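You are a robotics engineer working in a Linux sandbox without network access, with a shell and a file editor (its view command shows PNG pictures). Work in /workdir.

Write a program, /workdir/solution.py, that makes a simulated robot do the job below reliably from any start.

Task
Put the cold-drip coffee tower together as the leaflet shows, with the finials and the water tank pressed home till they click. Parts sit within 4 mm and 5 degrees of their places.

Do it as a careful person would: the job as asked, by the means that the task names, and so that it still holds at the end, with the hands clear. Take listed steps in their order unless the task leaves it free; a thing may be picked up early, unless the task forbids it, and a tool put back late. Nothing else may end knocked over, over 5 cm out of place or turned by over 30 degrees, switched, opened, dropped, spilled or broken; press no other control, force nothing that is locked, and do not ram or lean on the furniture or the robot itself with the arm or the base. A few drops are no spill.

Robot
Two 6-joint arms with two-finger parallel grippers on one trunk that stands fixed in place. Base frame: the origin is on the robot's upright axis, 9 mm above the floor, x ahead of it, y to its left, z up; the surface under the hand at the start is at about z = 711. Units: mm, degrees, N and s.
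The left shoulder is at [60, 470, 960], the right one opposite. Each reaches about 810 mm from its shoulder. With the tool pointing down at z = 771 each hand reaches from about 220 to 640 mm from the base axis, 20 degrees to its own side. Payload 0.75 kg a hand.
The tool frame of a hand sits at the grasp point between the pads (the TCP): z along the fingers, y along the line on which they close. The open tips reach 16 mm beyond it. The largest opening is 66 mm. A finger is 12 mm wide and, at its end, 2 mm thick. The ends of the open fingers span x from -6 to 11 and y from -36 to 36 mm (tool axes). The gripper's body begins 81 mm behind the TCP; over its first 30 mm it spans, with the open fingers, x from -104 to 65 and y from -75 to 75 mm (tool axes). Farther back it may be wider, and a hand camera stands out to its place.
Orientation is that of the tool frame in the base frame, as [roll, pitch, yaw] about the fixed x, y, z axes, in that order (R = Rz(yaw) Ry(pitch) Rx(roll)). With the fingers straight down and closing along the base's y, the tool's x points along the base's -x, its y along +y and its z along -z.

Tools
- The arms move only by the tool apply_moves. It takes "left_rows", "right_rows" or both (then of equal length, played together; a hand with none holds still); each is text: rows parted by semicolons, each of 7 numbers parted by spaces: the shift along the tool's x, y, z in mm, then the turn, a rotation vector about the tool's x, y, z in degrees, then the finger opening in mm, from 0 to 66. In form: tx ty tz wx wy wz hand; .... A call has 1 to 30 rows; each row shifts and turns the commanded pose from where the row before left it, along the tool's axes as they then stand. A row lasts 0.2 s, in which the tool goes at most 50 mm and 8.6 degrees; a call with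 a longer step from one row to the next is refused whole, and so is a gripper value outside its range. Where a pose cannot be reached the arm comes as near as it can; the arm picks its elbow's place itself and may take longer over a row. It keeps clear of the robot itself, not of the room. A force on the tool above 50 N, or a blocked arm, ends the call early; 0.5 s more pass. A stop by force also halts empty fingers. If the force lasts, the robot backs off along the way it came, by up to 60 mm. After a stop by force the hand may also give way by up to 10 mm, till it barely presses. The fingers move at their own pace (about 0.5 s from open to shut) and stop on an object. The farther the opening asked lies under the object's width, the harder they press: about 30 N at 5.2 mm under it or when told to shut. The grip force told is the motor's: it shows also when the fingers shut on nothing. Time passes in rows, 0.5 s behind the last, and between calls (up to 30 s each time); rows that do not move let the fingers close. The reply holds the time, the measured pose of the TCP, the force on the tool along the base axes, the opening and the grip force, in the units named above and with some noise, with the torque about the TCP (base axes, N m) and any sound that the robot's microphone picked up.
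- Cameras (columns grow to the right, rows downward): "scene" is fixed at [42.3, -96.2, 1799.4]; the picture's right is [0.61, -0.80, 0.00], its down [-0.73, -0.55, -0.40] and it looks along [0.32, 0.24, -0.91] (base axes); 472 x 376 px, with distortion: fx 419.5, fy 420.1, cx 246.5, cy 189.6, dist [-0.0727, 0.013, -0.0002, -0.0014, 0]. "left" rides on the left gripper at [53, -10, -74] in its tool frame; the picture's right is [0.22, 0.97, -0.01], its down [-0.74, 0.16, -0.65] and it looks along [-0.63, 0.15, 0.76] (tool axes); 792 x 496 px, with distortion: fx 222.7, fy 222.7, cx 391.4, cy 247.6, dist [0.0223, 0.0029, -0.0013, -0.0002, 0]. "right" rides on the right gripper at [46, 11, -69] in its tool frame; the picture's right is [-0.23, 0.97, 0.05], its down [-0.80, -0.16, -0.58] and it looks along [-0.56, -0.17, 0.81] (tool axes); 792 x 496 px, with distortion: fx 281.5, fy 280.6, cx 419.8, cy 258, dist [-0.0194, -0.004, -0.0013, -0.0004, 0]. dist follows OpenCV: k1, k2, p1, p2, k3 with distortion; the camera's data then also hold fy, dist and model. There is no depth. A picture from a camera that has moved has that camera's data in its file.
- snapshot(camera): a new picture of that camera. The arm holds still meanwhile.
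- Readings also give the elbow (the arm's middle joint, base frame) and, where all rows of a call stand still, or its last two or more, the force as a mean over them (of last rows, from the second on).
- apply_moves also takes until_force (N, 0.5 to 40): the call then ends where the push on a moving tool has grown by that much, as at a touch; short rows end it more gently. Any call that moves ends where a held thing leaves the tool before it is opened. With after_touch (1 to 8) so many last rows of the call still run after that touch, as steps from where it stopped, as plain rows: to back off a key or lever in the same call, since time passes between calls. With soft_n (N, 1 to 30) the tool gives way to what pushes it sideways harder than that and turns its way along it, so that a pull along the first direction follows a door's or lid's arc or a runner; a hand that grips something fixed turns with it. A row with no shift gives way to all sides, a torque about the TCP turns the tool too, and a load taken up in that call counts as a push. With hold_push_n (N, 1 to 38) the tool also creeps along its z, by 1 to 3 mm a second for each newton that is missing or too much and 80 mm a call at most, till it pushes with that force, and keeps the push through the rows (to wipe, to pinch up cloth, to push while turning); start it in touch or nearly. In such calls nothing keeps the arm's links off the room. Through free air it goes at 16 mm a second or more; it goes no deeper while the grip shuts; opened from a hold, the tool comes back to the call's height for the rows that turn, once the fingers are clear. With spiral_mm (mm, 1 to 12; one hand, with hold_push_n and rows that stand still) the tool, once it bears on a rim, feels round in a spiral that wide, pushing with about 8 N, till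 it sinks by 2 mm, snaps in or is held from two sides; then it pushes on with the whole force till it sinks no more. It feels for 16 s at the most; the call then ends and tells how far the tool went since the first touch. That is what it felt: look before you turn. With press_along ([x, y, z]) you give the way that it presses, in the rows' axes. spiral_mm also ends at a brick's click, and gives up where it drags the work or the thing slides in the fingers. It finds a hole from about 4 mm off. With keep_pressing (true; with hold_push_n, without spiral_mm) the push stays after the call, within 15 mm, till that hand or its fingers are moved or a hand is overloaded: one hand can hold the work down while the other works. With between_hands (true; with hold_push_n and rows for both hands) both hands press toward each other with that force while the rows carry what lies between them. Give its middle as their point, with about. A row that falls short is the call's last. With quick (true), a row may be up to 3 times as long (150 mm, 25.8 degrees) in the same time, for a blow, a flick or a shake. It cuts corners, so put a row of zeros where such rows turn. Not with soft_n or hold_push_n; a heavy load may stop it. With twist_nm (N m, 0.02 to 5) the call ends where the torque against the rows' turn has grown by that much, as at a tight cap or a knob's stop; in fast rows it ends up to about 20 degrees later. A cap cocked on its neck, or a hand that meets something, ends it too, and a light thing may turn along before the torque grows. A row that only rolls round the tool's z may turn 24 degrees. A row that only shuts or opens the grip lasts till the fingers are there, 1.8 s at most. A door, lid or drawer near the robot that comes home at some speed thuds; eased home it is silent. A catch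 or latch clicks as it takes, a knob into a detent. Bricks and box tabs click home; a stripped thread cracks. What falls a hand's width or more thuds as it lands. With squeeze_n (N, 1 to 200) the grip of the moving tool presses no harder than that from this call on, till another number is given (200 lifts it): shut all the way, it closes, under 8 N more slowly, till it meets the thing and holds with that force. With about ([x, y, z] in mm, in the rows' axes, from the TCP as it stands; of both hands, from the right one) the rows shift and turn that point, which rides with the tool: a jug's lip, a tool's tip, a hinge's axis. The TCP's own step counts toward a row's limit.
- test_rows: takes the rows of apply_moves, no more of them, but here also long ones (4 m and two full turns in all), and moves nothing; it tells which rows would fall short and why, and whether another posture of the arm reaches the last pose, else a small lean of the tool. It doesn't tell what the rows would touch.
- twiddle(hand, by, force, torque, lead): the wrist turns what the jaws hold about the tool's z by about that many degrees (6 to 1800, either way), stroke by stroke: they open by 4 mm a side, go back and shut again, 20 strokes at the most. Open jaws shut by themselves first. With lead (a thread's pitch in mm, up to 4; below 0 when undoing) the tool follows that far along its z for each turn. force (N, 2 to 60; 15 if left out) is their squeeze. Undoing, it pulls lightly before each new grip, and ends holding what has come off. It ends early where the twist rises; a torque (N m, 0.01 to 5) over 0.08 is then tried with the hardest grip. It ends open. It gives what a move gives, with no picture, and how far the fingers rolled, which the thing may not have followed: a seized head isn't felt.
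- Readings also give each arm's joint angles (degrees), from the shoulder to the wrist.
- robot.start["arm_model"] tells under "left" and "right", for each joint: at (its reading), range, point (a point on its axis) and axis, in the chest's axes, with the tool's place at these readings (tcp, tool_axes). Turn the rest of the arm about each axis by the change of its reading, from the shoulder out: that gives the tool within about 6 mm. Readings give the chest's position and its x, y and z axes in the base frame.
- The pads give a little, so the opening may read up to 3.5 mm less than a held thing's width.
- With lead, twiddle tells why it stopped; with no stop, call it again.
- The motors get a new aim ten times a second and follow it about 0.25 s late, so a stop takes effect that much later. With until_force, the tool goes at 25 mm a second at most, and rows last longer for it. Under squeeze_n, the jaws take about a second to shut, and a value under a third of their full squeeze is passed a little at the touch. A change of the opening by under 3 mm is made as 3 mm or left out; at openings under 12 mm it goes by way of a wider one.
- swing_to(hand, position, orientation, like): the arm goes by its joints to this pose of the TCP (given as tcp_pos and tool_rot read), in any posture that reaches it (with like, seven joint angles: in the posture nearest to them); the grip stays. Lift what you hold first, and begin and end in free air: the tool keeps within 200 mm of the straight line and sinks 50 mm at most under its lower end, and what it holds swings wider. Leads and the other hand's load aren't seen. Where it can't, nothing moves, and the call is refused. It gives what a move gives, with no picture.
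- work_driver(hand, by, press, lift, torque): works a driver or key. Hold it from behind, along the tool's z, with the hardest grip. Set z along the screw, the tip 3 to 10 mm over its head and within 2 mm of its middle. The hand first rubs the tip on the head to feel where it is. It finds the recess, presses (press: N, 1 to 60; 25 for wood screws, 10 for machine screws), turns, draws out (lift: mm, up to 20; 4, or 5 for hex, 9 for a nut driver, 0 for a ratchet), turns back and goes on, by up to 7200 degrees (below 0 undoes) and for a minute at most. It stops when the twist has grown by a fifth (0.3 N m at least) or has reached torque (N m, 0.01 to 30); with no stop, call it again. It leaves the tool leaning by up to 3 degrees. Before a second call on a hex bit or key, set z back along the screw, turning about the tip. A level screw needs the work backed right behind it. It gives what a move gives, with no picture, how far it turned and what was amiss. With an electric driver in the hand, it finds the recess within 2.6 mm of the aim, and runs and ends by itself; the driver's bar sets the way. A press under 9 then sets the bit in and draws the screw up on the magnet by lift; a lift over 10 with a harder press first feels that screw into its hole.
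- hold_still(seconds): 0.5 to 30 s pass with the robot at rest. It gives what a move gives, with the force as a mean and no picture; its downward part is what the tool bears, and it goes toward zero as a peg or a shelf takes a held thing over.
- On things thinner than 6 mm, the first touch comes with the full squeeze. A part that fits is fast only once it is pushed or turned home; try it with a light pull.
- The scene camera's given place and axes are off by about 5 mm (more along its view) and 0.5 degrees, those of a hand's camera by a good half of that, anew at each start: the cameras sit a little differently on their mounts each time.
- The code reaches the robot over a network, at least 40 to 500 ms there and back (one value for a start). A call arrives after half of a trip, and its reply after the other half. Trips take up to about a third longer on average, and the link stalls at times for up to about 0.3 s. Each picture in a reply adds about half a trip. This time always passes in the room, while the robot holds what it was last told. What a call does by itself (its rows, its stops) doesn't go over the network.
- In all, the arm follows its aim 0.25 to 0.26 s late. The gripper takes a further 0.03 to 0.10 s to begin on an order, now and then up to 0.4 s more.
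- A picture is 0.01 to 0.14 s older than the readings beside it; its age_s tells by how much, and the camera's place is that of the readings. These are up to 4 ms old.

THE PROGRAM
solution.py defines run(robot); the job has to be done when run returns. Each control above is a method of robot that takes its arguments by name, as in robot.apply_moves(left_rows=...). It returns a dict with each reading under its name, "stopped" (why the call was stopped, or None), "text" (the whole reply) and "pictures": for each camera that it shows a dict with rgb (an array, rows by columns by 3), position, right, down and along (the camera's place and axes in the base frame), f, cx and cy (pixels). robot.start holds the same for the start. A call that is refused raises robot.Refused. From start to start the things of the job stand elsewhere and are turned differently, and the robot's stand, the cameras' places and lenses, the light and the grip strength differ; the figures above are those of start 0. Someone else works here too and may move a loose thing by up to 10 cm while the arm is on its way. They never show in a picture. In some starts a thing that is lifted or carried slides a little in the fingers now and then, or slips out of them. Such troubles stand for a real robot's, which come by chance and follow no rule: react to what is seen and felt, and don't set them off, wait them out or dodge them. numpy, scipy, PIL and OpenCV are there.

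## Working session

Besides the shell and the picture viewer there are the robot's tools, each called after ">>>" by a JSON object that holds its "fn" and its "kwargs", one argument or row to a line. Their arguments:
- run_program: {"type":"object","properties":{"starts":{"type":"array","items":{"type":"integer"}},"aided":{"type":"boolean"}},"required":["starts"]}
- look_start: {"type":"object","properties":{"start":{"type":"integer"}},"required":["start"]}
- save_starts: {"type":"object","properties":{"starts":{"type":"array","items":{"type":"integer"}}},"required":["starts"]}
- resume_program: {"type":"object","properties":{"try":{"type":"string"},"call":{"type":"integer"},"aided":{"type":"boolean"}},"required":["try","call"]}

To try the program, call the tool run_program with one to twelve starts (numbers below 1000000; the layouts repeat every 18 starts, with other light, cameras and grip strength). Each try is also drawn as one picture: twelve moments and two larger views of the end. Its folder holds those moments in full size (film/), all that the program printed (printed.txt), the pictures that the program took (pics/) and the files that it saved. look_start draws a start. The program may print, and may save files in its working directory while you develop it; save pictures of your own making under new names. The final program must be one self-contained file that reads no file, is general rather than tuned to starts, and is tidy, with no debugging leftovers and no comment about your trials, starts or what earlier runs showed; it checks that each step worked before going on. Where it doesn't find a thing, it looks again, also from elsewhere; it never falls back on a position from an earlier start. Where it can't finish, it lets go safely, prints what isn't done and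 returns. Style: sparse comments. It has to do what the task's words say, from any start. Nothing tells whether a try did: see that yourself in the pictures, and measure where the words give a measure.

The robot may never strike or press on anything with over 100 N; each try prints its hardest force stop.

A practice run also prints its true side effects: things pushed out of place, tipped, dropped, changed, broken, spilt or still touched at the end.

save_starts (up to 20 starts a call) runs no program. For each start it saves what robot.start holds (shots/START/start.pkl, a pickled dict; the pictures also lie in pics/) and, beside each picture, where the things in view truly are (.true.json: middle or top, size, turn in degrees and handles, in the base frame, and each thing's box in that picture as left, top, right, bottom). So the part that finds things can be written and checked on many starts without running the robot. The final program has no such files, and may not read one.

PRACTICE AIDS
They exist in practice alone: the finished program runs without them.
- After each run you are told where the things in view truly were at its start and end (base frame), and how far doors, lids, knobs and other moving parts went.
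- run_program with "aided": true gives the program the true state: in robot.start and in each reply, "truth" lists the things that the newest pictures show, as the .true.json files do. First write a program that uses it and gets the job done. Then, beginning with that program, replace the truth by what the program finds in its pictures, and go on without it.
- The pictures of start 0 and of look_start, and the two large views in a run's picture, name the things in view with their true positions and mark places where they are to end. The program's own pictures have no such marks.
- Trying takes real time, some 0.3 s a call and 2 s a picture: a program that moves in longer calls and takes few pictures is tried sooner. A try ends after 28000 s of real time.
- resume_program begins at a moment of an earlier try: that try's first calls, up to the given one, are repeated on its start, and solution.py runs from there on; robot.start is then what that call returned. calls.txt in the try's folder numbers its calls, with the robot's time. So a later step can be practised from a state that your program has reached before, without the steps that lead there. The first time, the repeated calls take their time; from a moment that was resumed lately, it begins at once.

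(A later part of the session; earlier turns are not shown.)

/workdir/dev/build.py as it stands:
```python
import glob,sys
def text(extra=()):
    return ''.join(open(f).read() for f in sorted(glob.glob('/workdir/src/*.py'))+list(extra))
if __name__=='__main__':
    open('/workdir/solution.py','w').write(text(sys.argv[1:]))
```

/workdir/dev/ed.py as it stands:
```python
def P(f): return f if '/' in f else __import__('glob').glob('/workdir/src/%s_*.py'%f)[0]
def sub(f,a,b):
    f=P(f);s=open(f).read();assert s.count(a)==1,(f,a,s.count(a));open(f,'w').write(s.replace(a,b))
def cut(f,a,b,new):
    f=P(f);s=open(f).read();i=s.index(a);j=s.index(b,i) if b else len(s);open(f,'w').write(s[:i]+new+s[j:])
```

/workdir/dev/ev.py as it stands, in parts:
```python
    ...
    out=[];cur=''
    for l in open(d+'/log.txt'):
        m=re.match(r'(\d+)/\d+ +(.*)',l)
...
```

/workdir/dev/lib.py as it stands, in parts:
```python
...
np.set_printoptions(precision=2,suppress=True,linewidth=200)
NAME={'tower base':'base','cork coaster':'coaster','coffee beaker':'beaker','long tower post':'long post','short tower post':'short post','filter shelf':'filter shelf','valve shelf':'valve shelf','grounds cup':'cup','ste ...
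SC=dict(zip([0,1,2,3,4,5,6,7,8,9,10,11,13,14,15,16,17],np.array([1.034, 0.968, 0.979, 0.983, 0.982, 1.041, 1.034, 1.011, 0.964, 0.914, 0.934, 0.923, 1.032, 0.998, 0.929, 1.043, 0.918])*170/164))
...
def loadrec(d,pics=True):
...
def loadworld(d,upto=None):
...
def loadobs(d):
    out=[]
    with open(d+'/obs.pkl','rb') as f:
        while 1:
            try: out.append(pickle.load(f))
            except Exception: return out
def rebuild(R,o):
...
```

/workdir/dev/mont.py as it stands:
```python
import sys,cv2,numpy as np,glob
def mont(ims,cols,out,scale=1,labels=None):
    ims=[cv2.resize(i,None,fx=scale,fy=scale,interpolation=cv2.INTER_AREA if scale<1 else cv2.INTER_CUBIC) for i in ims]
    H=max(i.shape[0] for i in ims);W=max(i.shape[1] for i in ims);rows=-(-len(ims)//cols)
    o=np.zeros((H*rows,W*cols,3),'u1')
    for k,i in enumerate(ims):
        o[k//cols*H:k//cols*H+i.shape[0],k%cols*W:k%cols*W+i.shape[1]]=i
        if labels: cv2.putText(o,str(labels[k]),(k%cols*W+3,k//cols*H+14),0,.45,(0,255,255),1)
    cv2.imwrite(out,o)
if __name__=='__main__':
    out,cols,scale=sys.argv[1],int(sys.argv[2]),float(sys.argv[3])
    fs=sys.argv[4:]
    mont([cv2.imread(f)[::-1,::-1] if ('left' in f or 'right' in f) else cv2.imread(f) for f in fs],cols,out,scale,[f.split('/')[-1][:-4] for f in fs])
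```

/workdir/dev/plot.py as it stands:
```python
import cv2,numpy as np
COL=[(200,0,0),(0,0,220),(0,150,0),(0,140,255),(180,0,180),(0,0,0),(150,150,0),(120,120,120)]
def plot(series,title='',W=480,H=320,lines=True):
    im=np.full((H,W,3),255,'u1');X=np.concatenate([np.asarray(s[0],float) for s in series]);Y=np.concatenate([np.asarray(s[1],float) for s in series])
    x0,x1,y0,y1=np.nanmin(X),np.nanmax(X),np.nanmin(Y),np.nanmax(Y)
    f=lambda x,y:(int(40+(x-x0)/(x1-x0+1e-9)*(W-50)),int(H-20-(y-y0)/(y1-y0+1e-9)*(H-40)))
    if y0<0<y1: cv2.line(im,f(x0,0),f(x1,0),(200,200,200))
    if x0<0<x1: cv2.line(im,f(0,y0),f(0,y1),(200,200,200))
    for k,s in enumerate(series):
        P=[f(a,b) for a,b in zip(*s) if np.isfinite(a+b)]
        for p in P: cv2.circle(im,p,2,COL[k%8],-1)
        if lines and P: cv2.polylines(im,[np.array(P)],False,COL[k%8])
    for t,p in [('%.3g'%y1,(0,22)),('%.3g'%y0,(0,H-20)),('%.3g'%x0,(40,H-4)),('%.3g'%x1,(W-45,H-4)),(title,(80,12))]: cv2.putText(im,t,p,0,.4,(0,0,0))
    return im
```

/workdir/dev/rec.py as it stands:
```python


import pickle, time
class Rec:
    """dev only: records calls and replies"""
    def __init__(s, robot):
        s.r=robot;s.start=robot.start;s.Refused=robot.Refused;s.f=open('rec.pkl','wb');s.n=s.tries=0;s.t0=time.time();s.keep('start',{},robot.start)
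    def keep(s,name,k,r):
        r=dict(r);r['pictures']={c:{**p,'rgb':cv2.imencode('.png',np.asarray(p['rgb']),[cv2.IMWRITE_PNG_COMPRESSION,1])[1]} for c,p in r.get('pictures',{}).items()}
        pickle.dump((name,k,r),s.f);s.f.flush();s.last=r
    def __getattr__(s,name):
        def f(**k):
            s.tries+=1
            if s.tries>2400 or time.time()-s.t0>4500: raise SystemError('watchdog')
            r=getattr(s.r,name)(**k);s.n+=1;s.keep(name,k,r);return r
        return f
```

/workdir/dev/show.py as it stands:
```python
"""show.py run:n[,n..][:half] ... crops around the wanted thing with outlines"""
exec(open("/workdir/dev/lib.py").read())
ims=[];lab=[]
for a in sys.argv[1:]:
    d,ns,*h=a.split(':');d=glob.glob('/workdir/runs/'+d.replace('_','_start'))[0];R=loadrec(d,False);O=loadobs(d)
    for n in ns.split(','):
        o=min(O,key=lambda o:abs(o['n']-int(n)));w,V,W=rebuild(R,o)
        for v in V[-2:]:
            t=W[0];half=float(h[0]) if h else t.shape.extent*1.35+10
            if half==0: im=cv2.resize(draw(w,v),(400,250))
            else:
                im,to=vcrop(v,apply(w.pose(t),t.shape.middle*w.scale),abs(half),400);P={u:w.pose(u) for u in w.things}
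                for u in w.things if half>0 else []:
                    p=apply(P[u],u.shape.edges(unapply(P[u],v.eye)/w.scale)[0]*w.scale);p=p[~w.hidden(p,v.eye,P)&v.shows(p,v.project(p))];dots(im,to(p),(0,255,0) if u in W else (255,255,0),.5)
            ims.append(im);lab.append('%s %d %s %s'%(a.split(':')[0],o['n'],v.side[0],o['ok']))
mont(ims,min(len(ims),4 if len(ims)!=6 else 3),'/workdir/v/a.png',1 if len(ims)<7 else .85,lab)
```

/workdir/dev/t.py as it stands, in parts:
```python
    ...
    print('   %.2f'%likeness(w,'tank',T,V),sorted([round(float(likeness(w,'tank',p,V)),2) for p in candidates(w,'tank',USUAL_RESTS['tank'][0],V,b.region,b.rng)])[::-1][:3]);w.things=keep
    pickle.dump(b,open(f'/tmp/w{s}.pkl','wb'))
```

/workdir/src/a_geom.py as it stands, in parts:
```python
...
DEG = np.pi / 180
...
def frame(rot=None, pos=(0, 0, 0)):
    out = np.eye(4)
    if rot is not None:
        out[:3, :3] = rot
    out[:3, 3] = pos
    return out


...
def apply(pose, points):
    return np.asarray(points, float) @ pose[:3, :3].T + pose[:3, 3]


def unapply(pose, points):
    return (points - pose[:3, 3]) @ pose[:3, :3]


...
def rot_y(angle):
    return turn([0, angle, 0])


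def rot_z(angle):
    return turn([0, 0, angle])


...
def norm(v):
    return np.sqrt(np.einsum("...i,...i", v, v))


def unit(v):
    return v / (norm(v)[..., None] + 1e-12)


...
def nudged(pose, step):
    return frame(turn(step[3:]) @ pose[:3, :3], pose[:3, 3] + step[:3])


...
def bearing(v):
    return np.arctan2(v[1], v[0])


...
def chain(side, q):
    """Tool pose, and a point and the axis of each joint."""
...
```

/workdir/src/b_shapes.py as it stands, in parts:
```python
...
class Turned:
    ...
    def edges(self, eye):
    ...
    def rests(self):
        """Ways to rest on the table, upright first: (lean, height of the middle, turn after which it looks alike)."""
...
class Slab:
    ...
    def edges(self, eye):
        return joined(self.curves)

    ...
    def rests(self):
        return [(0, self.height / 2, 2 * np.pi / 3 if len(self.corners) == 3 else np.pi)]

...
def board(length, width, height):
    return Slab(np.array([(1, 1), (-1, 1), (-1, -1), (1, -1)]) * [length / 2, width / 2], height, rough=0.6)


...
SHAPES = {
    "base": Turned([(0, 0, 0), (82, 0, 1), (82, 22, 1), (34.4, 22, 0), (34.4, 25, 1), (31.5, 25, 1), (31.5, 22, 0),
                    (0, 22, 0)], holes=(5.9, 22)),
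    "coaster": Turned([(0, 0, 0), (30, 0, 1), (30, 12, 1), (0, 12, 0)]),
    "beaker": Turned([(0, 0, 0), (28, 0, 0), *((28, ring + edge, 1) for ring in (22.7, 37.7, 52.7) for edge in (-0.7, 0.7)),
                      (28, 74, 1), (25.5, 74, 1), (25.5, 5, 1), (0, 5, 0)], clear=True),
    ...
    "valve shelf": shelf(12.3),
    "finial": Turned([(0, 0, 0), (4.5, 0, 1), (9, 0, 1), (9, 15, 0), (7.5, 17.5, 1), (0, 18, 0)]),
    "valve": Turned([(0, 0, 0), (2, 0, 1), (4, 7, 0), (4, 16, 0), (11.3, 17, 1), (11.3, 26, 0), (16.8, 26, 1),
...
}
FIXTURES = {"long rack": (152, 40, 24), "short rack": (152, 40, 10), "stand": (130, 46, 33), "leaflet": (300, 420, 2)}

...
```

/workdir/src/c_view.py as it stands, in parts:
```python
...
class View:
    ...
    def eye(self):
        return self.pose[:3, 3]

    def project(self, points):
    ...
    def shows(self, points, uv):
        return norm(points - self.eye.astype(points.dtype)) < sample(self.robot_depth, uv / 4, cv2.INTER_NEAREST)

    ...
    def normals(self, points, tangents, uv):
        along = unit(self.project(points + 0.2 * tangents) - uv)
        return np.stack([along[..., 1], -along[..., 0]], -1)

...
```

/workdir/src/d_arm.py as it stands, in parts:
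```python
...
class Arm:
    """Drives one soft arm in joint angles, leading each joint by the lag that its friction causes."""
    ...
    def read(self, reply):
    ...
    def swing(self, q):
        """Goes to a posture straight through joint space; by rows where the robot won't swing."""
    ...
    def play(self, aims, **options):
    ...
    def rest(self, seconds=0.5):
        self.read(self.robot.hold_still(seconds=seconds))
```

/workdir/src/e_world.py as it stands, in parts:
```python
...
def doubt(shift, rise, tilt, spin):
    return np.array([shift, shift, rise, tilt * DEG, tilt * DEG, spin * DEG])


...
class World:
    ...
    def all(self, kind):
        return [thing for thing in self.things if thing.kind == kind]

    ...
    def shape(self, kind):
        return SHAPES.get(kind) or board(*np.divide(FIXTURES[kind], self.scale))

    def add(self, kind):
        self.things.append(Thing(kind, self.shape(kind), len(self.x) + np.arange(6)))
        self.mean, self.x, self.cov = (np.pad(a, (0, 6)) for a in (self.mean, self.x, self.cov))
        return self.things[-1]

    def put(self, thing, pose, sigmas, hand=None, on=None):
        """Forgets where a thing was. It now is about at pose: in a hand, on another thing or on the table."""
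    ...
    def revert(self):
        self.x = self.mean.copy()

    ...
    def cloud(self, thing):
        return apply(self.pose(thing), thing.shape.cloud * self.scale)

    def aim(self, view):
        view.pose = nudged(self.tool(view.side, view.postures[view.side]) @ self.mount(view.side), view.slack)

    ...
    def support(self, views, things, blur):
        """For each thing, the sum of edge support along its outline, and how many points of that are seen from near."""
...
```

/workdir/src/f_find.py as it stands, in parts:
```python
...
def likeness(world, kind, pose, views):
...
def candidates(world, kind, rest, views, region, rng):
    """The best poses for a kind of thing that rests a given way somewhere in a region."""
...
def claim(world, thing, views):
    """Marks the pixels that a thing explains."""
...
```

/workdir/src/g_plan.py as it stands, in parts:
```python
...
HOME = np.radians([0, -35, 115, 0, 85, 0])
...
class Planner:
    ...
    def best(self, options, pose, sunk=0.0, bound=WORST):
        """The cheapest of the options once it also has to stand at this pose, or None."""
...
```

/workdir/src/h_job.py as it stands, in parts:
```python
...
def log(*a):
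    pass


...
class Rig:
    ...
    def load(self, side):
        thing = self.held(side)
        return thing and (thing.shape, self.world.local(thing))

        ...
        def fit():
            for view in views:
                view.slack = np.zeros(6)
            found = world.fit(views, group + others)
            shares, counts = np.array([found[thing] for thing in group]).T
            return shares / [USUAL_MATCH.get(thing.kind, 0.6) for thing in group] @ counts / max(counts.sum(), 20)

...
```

View /workdir/v/a.png

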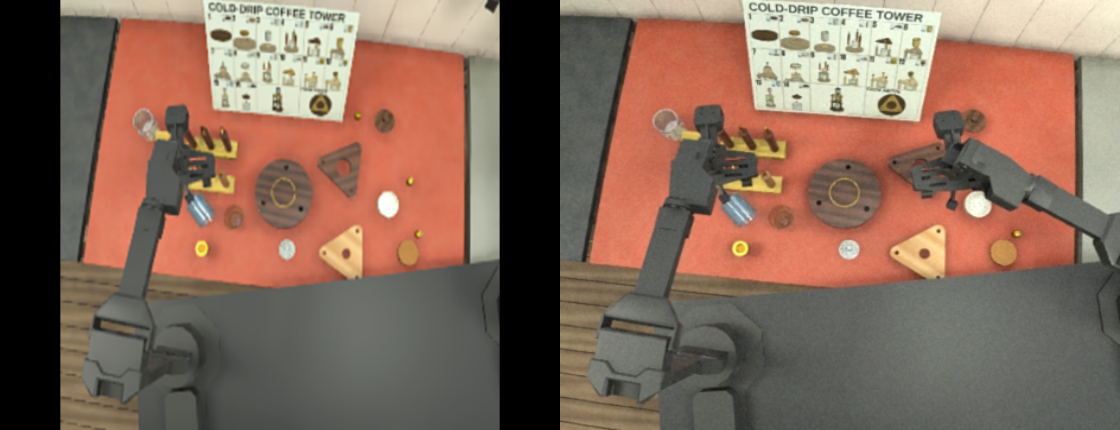

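```bash
cd /workdir/dev; cat > e4.py <<'E'

def run(robot):
    np.set_printoptions(precision=1,suppress=True,linewidth=200)
    robot=Rec(robot);b=Arm(robot,'left');b.swing(HOME)
    a=Arm(robot,'right');a.swing(HOME)
    for wait in (0,2):
        a.swing(np.radians([52,40,40,66,51,-69]));a.swing(np.radians([52,58,32,74,47,-80]));print(a.q/DEG)
        for _ in range(wait): a.rest(30)
        t=robot.last['time_s'];a.swing(np.radians([52,40,40,66,51,-69]));print(a.q/DEG,str(a.stopped)[:50],robot.last['time_s']-t)
E
cd ..; python3 dev/build.py dev/rec.py dev/e4.py
```

```text
(no output)
```

>>> {"fn": "run_program", "kwargs": {
  "starts": [23],
  "aided": true
}}

```text
start 23: the program ran to its end; ended at 74 s after 10 calls; force stops 0; side effects: none; picture: runs/024_start23/film.png
truly, at the start (base frame, mm): tower base middle [409.0, 161.0, 731.0], turned -103.0 degrees; cork coaster middle [225.0, -208.0, 724.0], turned -156.0 degrees; coffee beaker middle [624.0, 577.0, 757.0], turned -126.0 degrees; long tower post middle [561.0, 432.0, 809.0], turned -101.0 degrees; short tower post middle [452.0, 338.0, 788.0], turned -101.0 degrees; long tower post middle [550.0, 377.0, 809.0], turned -101.0 degrees; short tower post middle [473.0, 403.0, 788.0], turned -110.0 degrees; long tower post middle [540.0, 321.0, 809.0], turned -101.0 degrees; short tower post middle [483.0, 439.0, 788.0], turned -101.0 degrees; filter shelf middle [446.0, -38.0, 723.0], turned 104.0 degrees; valve shelf middle [254.0, -26.0, 723.0], turned -128.0 degrees; grounds cup middle [355.0, 314.0, 753.0], turned 61.0 degrees; steel sieve middle [269.0, 164.0, 741.0], turned -135.0 degrees; drip spreader middle [351.0, -161.0, 727.0], turned -83.0 degrees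; drip valve middle [291.0, 416.0, 744.0], turned 121.0 degrees; tank lid middle [575.0, -184.0, 733.0], turned -42.0 degrees
truly, at the end (base frame, mm): tower base middle [409.0, 161.0, 731.0], turned -103.0 degrees; cork coaster middle [225.0, -208.0, 724.0], turned -156.0 degrees; coffee beaker middle [624.0, 577.0, 757.0], turned -126.0 degrees; long tower post middle [561.0, 432.0, 809.0], turned -101.0 degrees; short tower post middle [452.0, 338.0, 788.0], turned -101.0 degrees; long tower post middle [550.0, 377.0, 809.0], turned -101.0 degrees; short tower post middle [473.0, 403.0, 788.0], turned -110.0 degrees; long tower post middle [540.0, 321.0, 809.0], turned -101.0 degrees; short tower post middle [483.0, 439.0, 788.0], turned -101.0 degrees; filter shelf middle [446.0, -38.0, 723.0], turned 104.0 degrees; valve shelf middle [254.0, -26.0, 723.0], turned -128.0 degrees; grounds cup middle [355.0, 314.0, 753.0], turned 61.0 degrees; steel sieve middle [269.0, 164.0, 741.0], turned -135.0 degrees; drip spreader middle [351.0, -161.0, 727.0], turned -83.0 degrees; drip valve middle [291.0, 416.0, 744.0], turned 121.0 degrees; tank lid middle [575.0, -184.0, 733.0], turned -42.0 degrees
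[ 52.   58.1  31.8  73.3  47.4 -79.5]
[ 51.9  55.2  38.6  66.9  50.4 -70.2] stopped (right hand): the arm was blocked; the com 1.4000000000000004
[ 51.9  57.5  32.8  73.4  47.  -79.9]
[ 52.   53.9  39.2  67.1  50.5 -70.4] stopped (right hand): the arm was blocked; the com 1.5
```

```bash
cd /workdir/dev; cat > e4.py <<'E'

def run(robot):
    np.set_printoptions(precision=1,suppress=True,linewidth=200)
    robot=Rec(robot);b=Arm(robot,'left');b.swing(HOME)
    a=Arm(robot,'right');a.swing(HOME);out=[]
    for q2,q3,q5 in ((20,75,10),(28,65,10),(34,58,10),(40,52,10),(45,46,10),(50,40,10),(56,34,10),(56,38,60),(56,38,85)):
        q=np.radians([52,q2,q3,0,q5+10,0]);a.swing(q-[0,.1,0,0,0,0]);a.swing(q)
        pose,points,_=chain('right',a.q);load=((np.array([points[2],points[3],pose[:3,3]])-points[0])@rot_z(a.q[0])[:,0])@[0.0079,0.0086,0.0028]
        q0=a.q[1];a.play([a.aim-np.radians([0,3.3*k,0,0,0,0]) for k in (1,2,3)]);d=[q0-a.q[1]];s=bool(a.stopped)
        for _ in range(2): a.rest(.5);d.append(q0-a.q[1])
        out.append('%.2f%s%s'%(load,np.array(d)/DEG,'S'*s))
    print(*out)
E
cd ..; python3 dev/build.py dev/rec.py dev/e4.py
```

```text
(no output)
```

>>> {"fn": "run_program", "kwargs": {
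  "starts": [23,18],
  "aided": true
}}

```text
start 23: the program ran to its end; ended at 56 s after 47 calls; force stops 0; side effects: none; picture: runs/025_start23/film.png
truly, at the start (base frame, mm): tower base middle [409.0, 161.0, 731.0], turned -103.0 degrees; cork coaster middle [225.0, -208.0, 724.0], turned -156.0 degrees; coffee beaker middle [624.0, 577.0, 757.0], turned -126.0 degrees; long tower post middle [561.0, 432.0, 809.0], turned -101.0 degrees; short tower post middle [452.0, 338.0, 788.0], turned -101.0 degrees; long tower post middle [550.0, 377.0, 809.0], turned -101.0 degrees; short tower post middle [473.0, 403.0, 788.0], turned -110.0 degrees; long tower post middle [540.0, 321.0, 809.0], turned -101.0 degrees; short tower post middle [483.0, 439.0, 788.0], turned -101.0 degrees; filter shelf middle [446.0, -38.0, 723.0], turned 104.0 degrees; valve shelf middle [254.0, -26.0, 723.0], turned -128.0 degrees; grounds cup middle [355.0, 314.0, 753.0], turned 61.0 degrees; steel sieve middle [269.0, 164.0, 741.0], turned -135.0 degrees; drip spreader middle [351.0, -161.0, 727.0], turned -83.0 degrees; drip valve middle [291.0, 416.0, 744.0], turned 121.0 degrees; tank lid middle [575.0, -184.0, 733.0], turned -42.0 degrees
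truly, at the end (base frame, mm): tower base middle [409.0, 161.0, 731.0], turned -103.0 degrees; cork coaster middle [225.0, -208.0, 724.0], turned -156.0 degrees; coffee beaker middle [624.0, 577.0, 757.0], turned -126.0 degrees; long tower post middle [561.0, 432.0, 809.0], turned -101.0 degrees; short tower post middle [452.0, 338.0, 788.0], turned -101.0 degrees; long tower post middle [550.0, 377.0, 809.0], turned -101.0 degrees; short tower post middle [473.0, 403.0, 788.0], turned -110.0 degrees; long tower post middle [540.0, 321.0, 809.0], turned -101.0 degrees; short tower post middle [483.0, 439.0, 788.0], turned -101.0 degrees; filter shelf middle [446.0, -38.0, 723.0], turned 104.0 degrees; valve shelf middle [254.0, -26.0, 723.0], turned -128.0 degrees; grounds cup middle [355.0, 314.0, 753.0], turned 61.0 degrees; steel sieve middle [269.0, 164.0, 741.0], turned -135.0 degrees; drip spreader middle [351.0, -161.0, 727.0], turned -83.0 degrees; drip valve middle [291.0, 416.0, 744.0], turned 121.0 degrees; tank lid middle [575.0, -184.0, 733.0], turned -42.0 degrees
6.97[7.4 7.4 7.4] 7.66[7.3 7.3 7.3] 8.13[7.5 7.5 7.5] 8.53[6.3 6.5 6.5] 8.85[7.1 7.1 7.1] 9.12[7.3 7.3 7.3] 9.38[6.3 6.3 6.3] 9.00[6.1 6.1 6.1] 8.76[6.6 6.6 6.6]

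start 18: the program ran to its end; ended at 72 s after 47 calls; force stops 0; side effects: none; picture: runs/025_start18/film.png
truly, at the start (base frame, mm): tower base middle [432.0, 189.0, 724.0], turned -33.0 degrees; cork coaster middle [533.0, -153.0, 717.0], turned 105.0 degrees; coffee beaker middle [329.0, 564.0, 750.0], turned -92.0 degrees; long tower post middle [543.0, 441.0, 802.0], turned -97.0 degrees; short tower post middle [433.0, 365.0, 781.0], turned -102.0 degrees; long tower post middle [536.0, 385.0, 802.0], turned -97.0 degrees; short tower post middle [440.0, 417.0, 781.0], turned -80.0 degrees; long tower post middle [529.0, 330.0, 802.0], turned -97.0 degrees; short tower post middle [472.0, 438.0, 781.0], turned -99.0 degrees; filter shelf middle [428.0, -44.0, 716.0], turned 164.0 degrees; valve shelf middle [253.0, -10.0, 716.0], turned -93.0 degrees; grounds cup middle [283.0, 443.0, 746.0], turned 50.0 degrees; steel sieve middle [256.0, 300.0, 734.0], turned 68.0 degrees; drip spreader middle [311.0, -159.0, 720.0], turned 86.0 degrees; drip valve middle [484.0, 625.0, 737.0], turned 171.0 degrees; tank lid middle [417.0, -304.0, 726.0], turned -33.0 degrees
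truly, at the end (base frame, mm): tower base middle [432.0, 189.0, 724.0], turned -33.0 degrees; cork coaster middle [533.0, -153.0, 717.0], turned 105.0 degrees; coffee beaker middle [329.0, 564.0, 750.0], turned -92.0 degrees; long tower post middle [543.0, 441.0, 802.0], turned -97.0 degrees; short tower post middle [433.0, 365.0, 781.0], turned -102.0 degrees; long tower post middle [536.0, 385.0, 802.0], turned -97.0 degrees; short tower post middle [440.0, 417.0, 781.0], turned -80.0 degrees; long tower post middle [529.0, 330.0, 802.0], turned -97.0 degrees; short tower post middle [472.0, 438.0, 781.0], turned -99.0 degrees; filter shelf middle [428.0, -44.0, 716.0], turned 164.0 degrees; valve shelf middle [253.0, -10.0, 716.0], turned -93.0 degrees; grounds cup middle [283.0, 443.0, 746.0], turned 50.0 degrees; steel sieve middle [256.0, 300.0, 734.0], turned 68.0 degrees; drip spreader middle [311.0, -159.0, 720.0], turned 86.0 degrees; drip valve middle [484.0, 625.0, 737.0], turned 171.0 degrees; tank lid middle [417.0, -304.0, 726.0], turned -33.0 degrees
6.97[7.8 7.7 7.7] 7.65[7.4 7.4 7.4] 8.13[7. 7. 7.] 8.53[8. 8. 8.] 8.85[7.6 7.6 7.6] 9.12[7.2 7.3 7.3] 9.39[7.1 7.  7. ] 9.01[7.7 7.7 7.7] 8.76[7.8 7.8 7.8]
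```

```bash
cd /workdir/dev; export OMP_NUM_THREADS=1 OPENBLAS_NUM_THREADS=1
cat > trk.py <<'E'
"""trk.py 021 beaker : true offset from the base over time"""
exec(open("/workdir/dev/lib.py").read())
for d in sorted(glob.glob('/workdir/runs/%s*'%sys.argv[1].replace('_','_start'))):
    R=loadrec(d,False);last=None;out=[]
    for i,(n,k,r) in enumerate(R):
        T={NAME.get(t['name']):t for t in r.get('truth') or []}
        if 'base' in T and sys.argv[2] in T:
            o=np.subtract(T[sys.argv[2]]['centre'],T['base']['centre'])[:2]
            if norm(o)<30 and (last is None or np.abs(o-last).max()>.5): out.append('%d:%d,%d'%(i,*o));last=o
    print(d[-2:],*out[:12],'|',[l.split('end')[1].strip()[:16] for l in open(d+'/log.txt') if ' end ' in l][:2])
E
python3 trk.py 021 beaker; python3 show.py 021_18:931,933,1003,1005:90
```

```text
18 172:-2,3 173:-1,2 177:0,1 182:-1,2 183:0,1 184:1,1 186:0,1 225:1,1 | ['[-0.1  0.5 -0.6 ', '[ 0.3 -0.1 -0.  ']
21 142:-1,2 143:-1,1 147:0,-2 150:0,-1 151:-1,0 152:-2,0 153:-1,-3 154:-1,-1 | ['[-0.8 -0.5 -0.6 ', '[-0.1 -0.6  0.5 ']
22 152:2,-3 157:-2,2 160:1,-1 161:1,0 | ['[ 0.6  0.5 -0.1 ', '[0.5 0.8 0.2 0.9']
23 188:2,-1 193:0,0 197:2,-1 198:0,-1 1008:0,-2 1009:0,-1 1013:0,-2 1021:0,-1 1023:0,-2 1027:0,-1 1031:0,-2 1036:0,-1 | ['[-0.1 -0.8 -0.5 ', '[ 0.1 -0.5 -0.6 ']
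24 138:-2,1 139:-1,0 143:0,-1 147:-1,-1 148:0,-2 150:0,-3 | ['[-0.6 -0.9 -1.  ', '[ 0.3 -1.2 -0.3 ']
25 130:1,-4 131:1,-5 135:0,3 138:1,0 139:0,-2 | ['[ 0.1 -0.5 -0.7 ', '[-0.1 -1.6 -0.7 ']
27 | []
28 124:0,2 125:0,1 129:2,-1 132:1,0 134:0,0 138:1,0 | ['[ 0.3  0.4 -0.8 ', '[ 0.2 -0.1  0.7 ']
```

View /workdir/v/a.png

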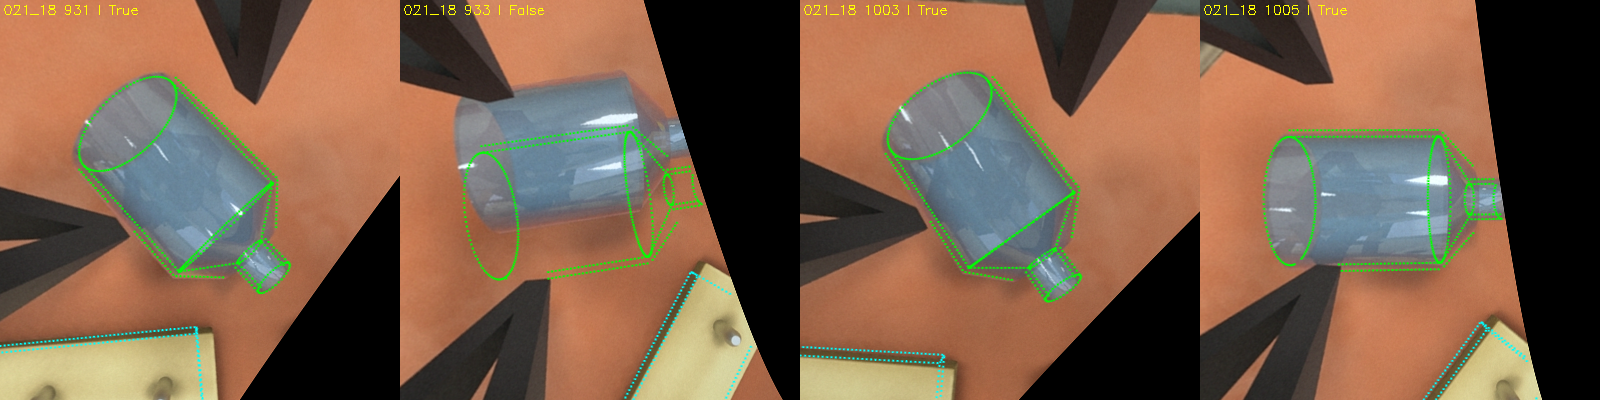

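```bash
cd /workdir/dev; export OMP_NUM_THREADS=1 OPENBLAS_NUM_THREADS=1; cat t.py; cat > t6.py <<'E'
exec(open("/workdir/dev/lib.py").read())
for s in sys.argv[1:]:
    b=pickle.load(open(f'/tmp/w{s}.pkl','rb'));w=b.world;_,V,tr=loadworld('/workdir/runs/008_start'+s)
    for t in w.things: t.shape=w.shape(t.kind)
    out=[]
    for kind in('long rack','short rack','stand'):
        t=w.all(kind)[0];dims=np.array(FIXTURES[kind],float);pose=w.pose(t);Vs=sorted(V,key=lambda v:norm(v.eye-pose[:3,3]))[:8]
        for v in Vs: w.aim(v)
        def sc(d,P):
            p,tg,_=board(*d).edges(0);p=apply(P,p);tg=tg@P[:3,:3].T;keep=p[:,2]>P[2,3]+1;p,tg=p[keep],tg[keep];tot=0
            for v in Vs: uv=v.project(p);tot+=v.support(uv,v.normals(p,tg,uv),1.5)@v.shows(p,uv)
            return tot/len(p)
        rng=np.random.default_rng(0);best=(sc(dims,pose),dims,pose)
        for i in range(500):
            k=3*.994**i;m=rng.random(6)<.5;e=rng.normal(size=6)*m*k;d=best[1]+e[:3]*[2,1,1];P=nudged(best[2],np.r_[e[3:5],0,0,0,e[5]*.005]);x=sc(d,P)
            if x>best[0]: best=(x,d,P)
        out.append('%s/%s'%(best[1].round(),(best[1]/w.scale).round()))
        if kind=='short rack': out.append(str(np.sort([unapply(best[2],w.pose(p)[:3,3])[0]/w.scale for p in w.all('short post')]).round()))
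    L=w.all('leaflet')[0];c=w.cloud(L);n=unit(-w.pose(L)[:3,2]*[1,1,0]);far=(c@n).max()
    print(s,'%.3f'%w.scale,*out,'wall',bearing(n).round(2),far.round(),round(far-max((w.cloud(t)@n).max() for t in w.things if t.kind in SHAPES)),flush=True)
E
(python3 t6.py 0 9 5 11 2 3 > /tmp/a.txt &  python3 t6.py 1 4 6 7 8 10 > /tmp/b.txt; wait); cat /tmp/a.txt /tmp/b.txt
```

```text
exec(open("/workdir/dev/lib.py").read())
for s in map(int,sys.argv[1:]):
    t0=time.time()
    w,V,tr=loadworld(f'../runs/008_start{s}')
    for a in w.arms.values(): a.robot=None
    b=Builder.__new__(Builder);b.world=w;b.arms=w.arms;b.rng=np.random.default_rng(0);b.robot=None;b.take_in(V)
    off=gap(truepose(tr[0],SC[s])[1],w.pose(w.things[0]))[:3]
    E=[(min([99]+[norm(w.pose(th)[:3,3]-truepose(t,SC[s])[1][:3,3]-off) for th in w.all(NAME[t['name']])]),t['name']) for t in tr]
    print(s,round(time.time()-t0),'sc%.3f'%(w.scale-SC[s]),b.missing(),[(n,int(e)) for e,n in E if e>4],[w.pose(t)[:3,3].round() for t in w.things if t.kind=='tank'],[(t.kind,w.pose(t)[2,2].round(1)) for t in w.things if w.pose(t)[2,2]<.97 and t.kind not in('tank','leaflet')],flush=True)
    t=w.all('tank')[0];T=w.pose(t);keep=list(w.things);w.things.remove(t)
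    for v in V: v.claimed[:]=0
    for u in w.things: claim(w,u,V)
    print('   %.2f'%likeness(w,'tank',T,V),sorted([round(float(likeness(w,'tank',p,V)),2) for p in candidates(w,'tank',USUAL_RESTS['tank'][0],V,b.region,b.rng)])[::-1][:3]);w.things=keep
    pickle.dump(b,open(f'/tmp/w{s}.pkl','wb'))
0 1.067 [161.  43.  25.]/[151.  41.  23.] [161.  43.  10.]/[151.  40.   9.] [-31.  18.  42.] [129.  50.  34.]/[120.  47.  32.] wall -0.03 780.0 215
9 0.941 [143.  38.  23.]/[152.  40.  24.] [142.  38.   8.]/[151.  40.   9.] [-53. -13.  63.] [123.  44.  30.]/[131.  46.  32.] wall 0.14 798.0 178
5 1.073 [146.  43.  24.]/[136.  40.  22.] [148.  43.  10.]/[138.  40.   9.] [-59.   4.  39.] [129.  50.  34.]/[120.  46.  32.] wall -0.16 745.0 116
11 0.952 [144.  38.  22.]/[151.  40.  23.] [144.  38.   8.]/[152.  40.   8.] [-67. -12.  36.] [125.  44.  30.]/[131.  46.  31.] wall 0.07 810.0 107
2 1.008 [153.  41.  24.]/[151.  40.  23.] [153.  41.   9.]/[151.  40.   9.] [-52.  13.  53.] [131.  47.  32.]/[130.  47.  31.] wall -0.25 779.0 88
3 1.014 [154.  40.  24.]/[152.  40.  24.] [153.  41.   9.]/[151.  40.   9.] [-52.   9.  41.] [122.  47.  32.]/[120.  46.  32.] wall -0.13 767.0 198
1 1.000 [151.  40.  24.]/[151.  40.  24.] [151.  40.  10.]/[151.  40.  10.] [-37.   0.  52.] [130.  46.  32.]/[130.  46.  32.] wall -0.26 783.0 60
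4 1.012 [153.  41.  24.]/[151.  41.  24.] [147.  41.   9.]/[146.  40.   9.] [-50.  18.  68.] [132.  47.  32.]/[131.  46.  32.] wall 0.11 729.0 41
6 1.067 [161.  43.  25.]/[151.  41.  23.] [155.  42.   9.]/[145.  40.   9.] [-40.  10.  43.] [128.  49.  34.]/[120.  46.  32.] wall 0.08 788.0 182
7 1.041 [158.  42.  25.]/[152.  41.  24.] [157.  42.   9.]/[151.  40.   9.] [-61.  23.  61.] [136.  48.  34.]/[131.  46.  32.] wall 0.1 772.0 172
8 0.994 [151.  41.  24.]/[152.  41.  24.] [151.  40.   9.]/[152.  40.   9.] [-40.  13.  52.] [130.  46.  32.]/[131.  47.  32.] wall 0.02 784.0 88
10 0.964 [147.  39.  22.]/[152.  41.  23.] [146.  39.   8.]/[152.  40.   8.] [-52. -16.  36.] [126.  45.  30.]/[130.  47.  31.] wall 0.01 772.0 116
```

```bash
cd /workdir/dev; export OMP_NUM_THREADS=1 OPENBLAS_NUM_THREADS=1; cp -r ../src /workdir/dev/src_021; python3 - <<'E'
exec(open('/workdir/dev/ed.py').read())
sub('b','(0, 0, 0), (4.5, 0, 1), (9, 0, 1), (9, 15, 0), (7.5, 17.5, 1), (0, 18, 0)','(0, 0, 0), (4.7, 0, 1), (9, 0, 1), (9, 15, 0), (7.2, 17.7, 1), (0, 17.7, 0)')
E
cat > t5.py <<'E'
exec(open("/workdir/dev/lib.py").read())
rng=np.random.default_rng(0)
def test(d,R,o,extra=()):
    w,V,(t,)=rebuild(R,o);kind=t.kind;mid=w.cloud(t).mean(0);w.things.remove(t)
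    for e in extra: V=V+rebuild(R,e)[1]
    for u in w.things: claim(w,u,V)
    out=[]
    for rest in t.shape.rests():
        P=max(candidates(w,kind,rest,V,[(mid[0]-20,mid[0]+20),(mid[1]-20,mid[1]+20)],rng),key=lambda p:likeness(w,kind,p,V))
        for Q in [P]+[P@frame(rot_y(np.pi),[0,0,t.shape.height*w.scale])]*(abs(P[2,2])<.1 and 1):
            l=likeness(w,kind,Q,V);w.things.append(t);w.cov=np.eye(len(w.x))*1e-7;w.revert();w.put(t,Q,doubt(2,.3,.3,4))
            for v in V: v.slack=np.zeros(6)
            s,c=w.fit(V,[t])[t];l2=likeness(w,kind,w.pose(t),V);w.things.remove(t);out.append('%d:%.2f/%.2f'%(rest[0]/DEG,l,s))
    print(d[-2:],o['n'],kind,*out,flush=True)
for run,sel in (('021_start23',[(701,),(721,),(726,),(728,726),(843,),(847,),(849,847)]),('021_start24',None),('021_start21',None)):
    d='/workdir/runs/'+run;R=loadrec(d,False);O=loadobs(d);N={o['n']:o for o in O};seen=set()
    if sel:
        for s in sel: test(d,R,N[s[0]],[N[k] for k in s[1:]])
    else:
        for o in O:
            k,_,_,h,b=o['things'][o['wanted'][0]]
            if k in('finial','beaker','cup','spreader','lid','valve') and k not in seen and o['ok'] and not h and not o['tower']: seen.add(k);test(d,R,o)
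E
python3 t5.py
```

```text
Traceback (most recent call last):
  File "/workdir/dev/t5.py", line 18, in <module>
    for s in sel: test(d,R,N[s[0]],[N[k] for k in s[1:]])
                  ~~~~^^^^^^^^^^^^^^^^^^^^^^^^^^^^^^^^^^^
  File "/workdir/dev/t5.py", line 10, in test
    for Q in [P]+[P@frame(rot_y(np.pi),[0,0,t.shape.height*w.scale])]*(abs(P[2,2])<.1 and 1):
                 ~~~~~~~~~~~~~~~~~~~~~~~~~~~~~~~~~~~~~~~~~~~~~~~~~~~~^^~~~~~~~~~~~~~~~~~~~~~
TypeError: can't multiply sequence by non-int of type 'numpy.bool'
```

```bash
cd /workdir/dev; export OMP_NUM_THREADS=1 OPENBLAS_NUM_THREADS=1; sed -i 's/\*(abs(P\[2,2\])<.1 and 1)/*int(abs(P[2,2])<.1)/' t5.py; python3 t5.py
```

```text
23 701 finial 0:0.37/0.56 180:0.17/0.33 90:0.40/0.48 90:0.15/0.33
23 721 finial 0:0.37/0.26 180:0.33/0.21 90:0.40/0.38 90:0.39/0.37
23 726 finial 0:0.29/0.24 180:0.31/0.25 90:0.38/0.38 90:0.23/0.31
23 728 finial 0:0.34/0.19 180:0.36/0.20 90:0.49/0.63 90:0.28/0.41
23 843 finial 0:0.43/0.39 180:0.49/0.67 90:0.44/0.30 90:0.30/0.18
23 847 finial 0:0.22/0.42 180:0.20/0.58 90:0.33/0.44 90:0.21/0.29
23 849 finial 0:0.21/0.44 180:0.22/0.58 90:0.41/0.39 90:0.21/0.34
24 119 beaker 0:0.42/0.30 90:0.23/0.10 90:0.09/0.09 180:0.37/0.24
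24 330 cup 0:0.37/0.44 90:0.20/0.12 90:0.14/0.21 180:0.22/0.14
24 416 spreader 0:0.57/0.82 90:0.17/0.19 90:0.14/0.13 180:0.58/0.88
24 650 finial 0:0.40/0.47 180:0.23/0.24 90:0.29/0.22 90:0.14/0.18
24 810 valve 0:0.49/0.48 90:0.20/0.14 90:-0.06/0.07 60:0.24/0.20 180:0.15/0.11
24 910 lid 0:0.42/0.39 180:0.15/0.15 143:0.17/0.15
21 127 beaker 0:0.50/0.28 90:0.14/0.13 90:-0.00/0.08 180:0.46/0.22
21 339 cup 0:0.42/0.47 90:0.22/0.14 90:0.16/0.25 180:0.19/0.14
21 422 spreader 0:0.55/0.69 90:0.17/0.11 90:0.11/0.13 180:0.58/0.85
```

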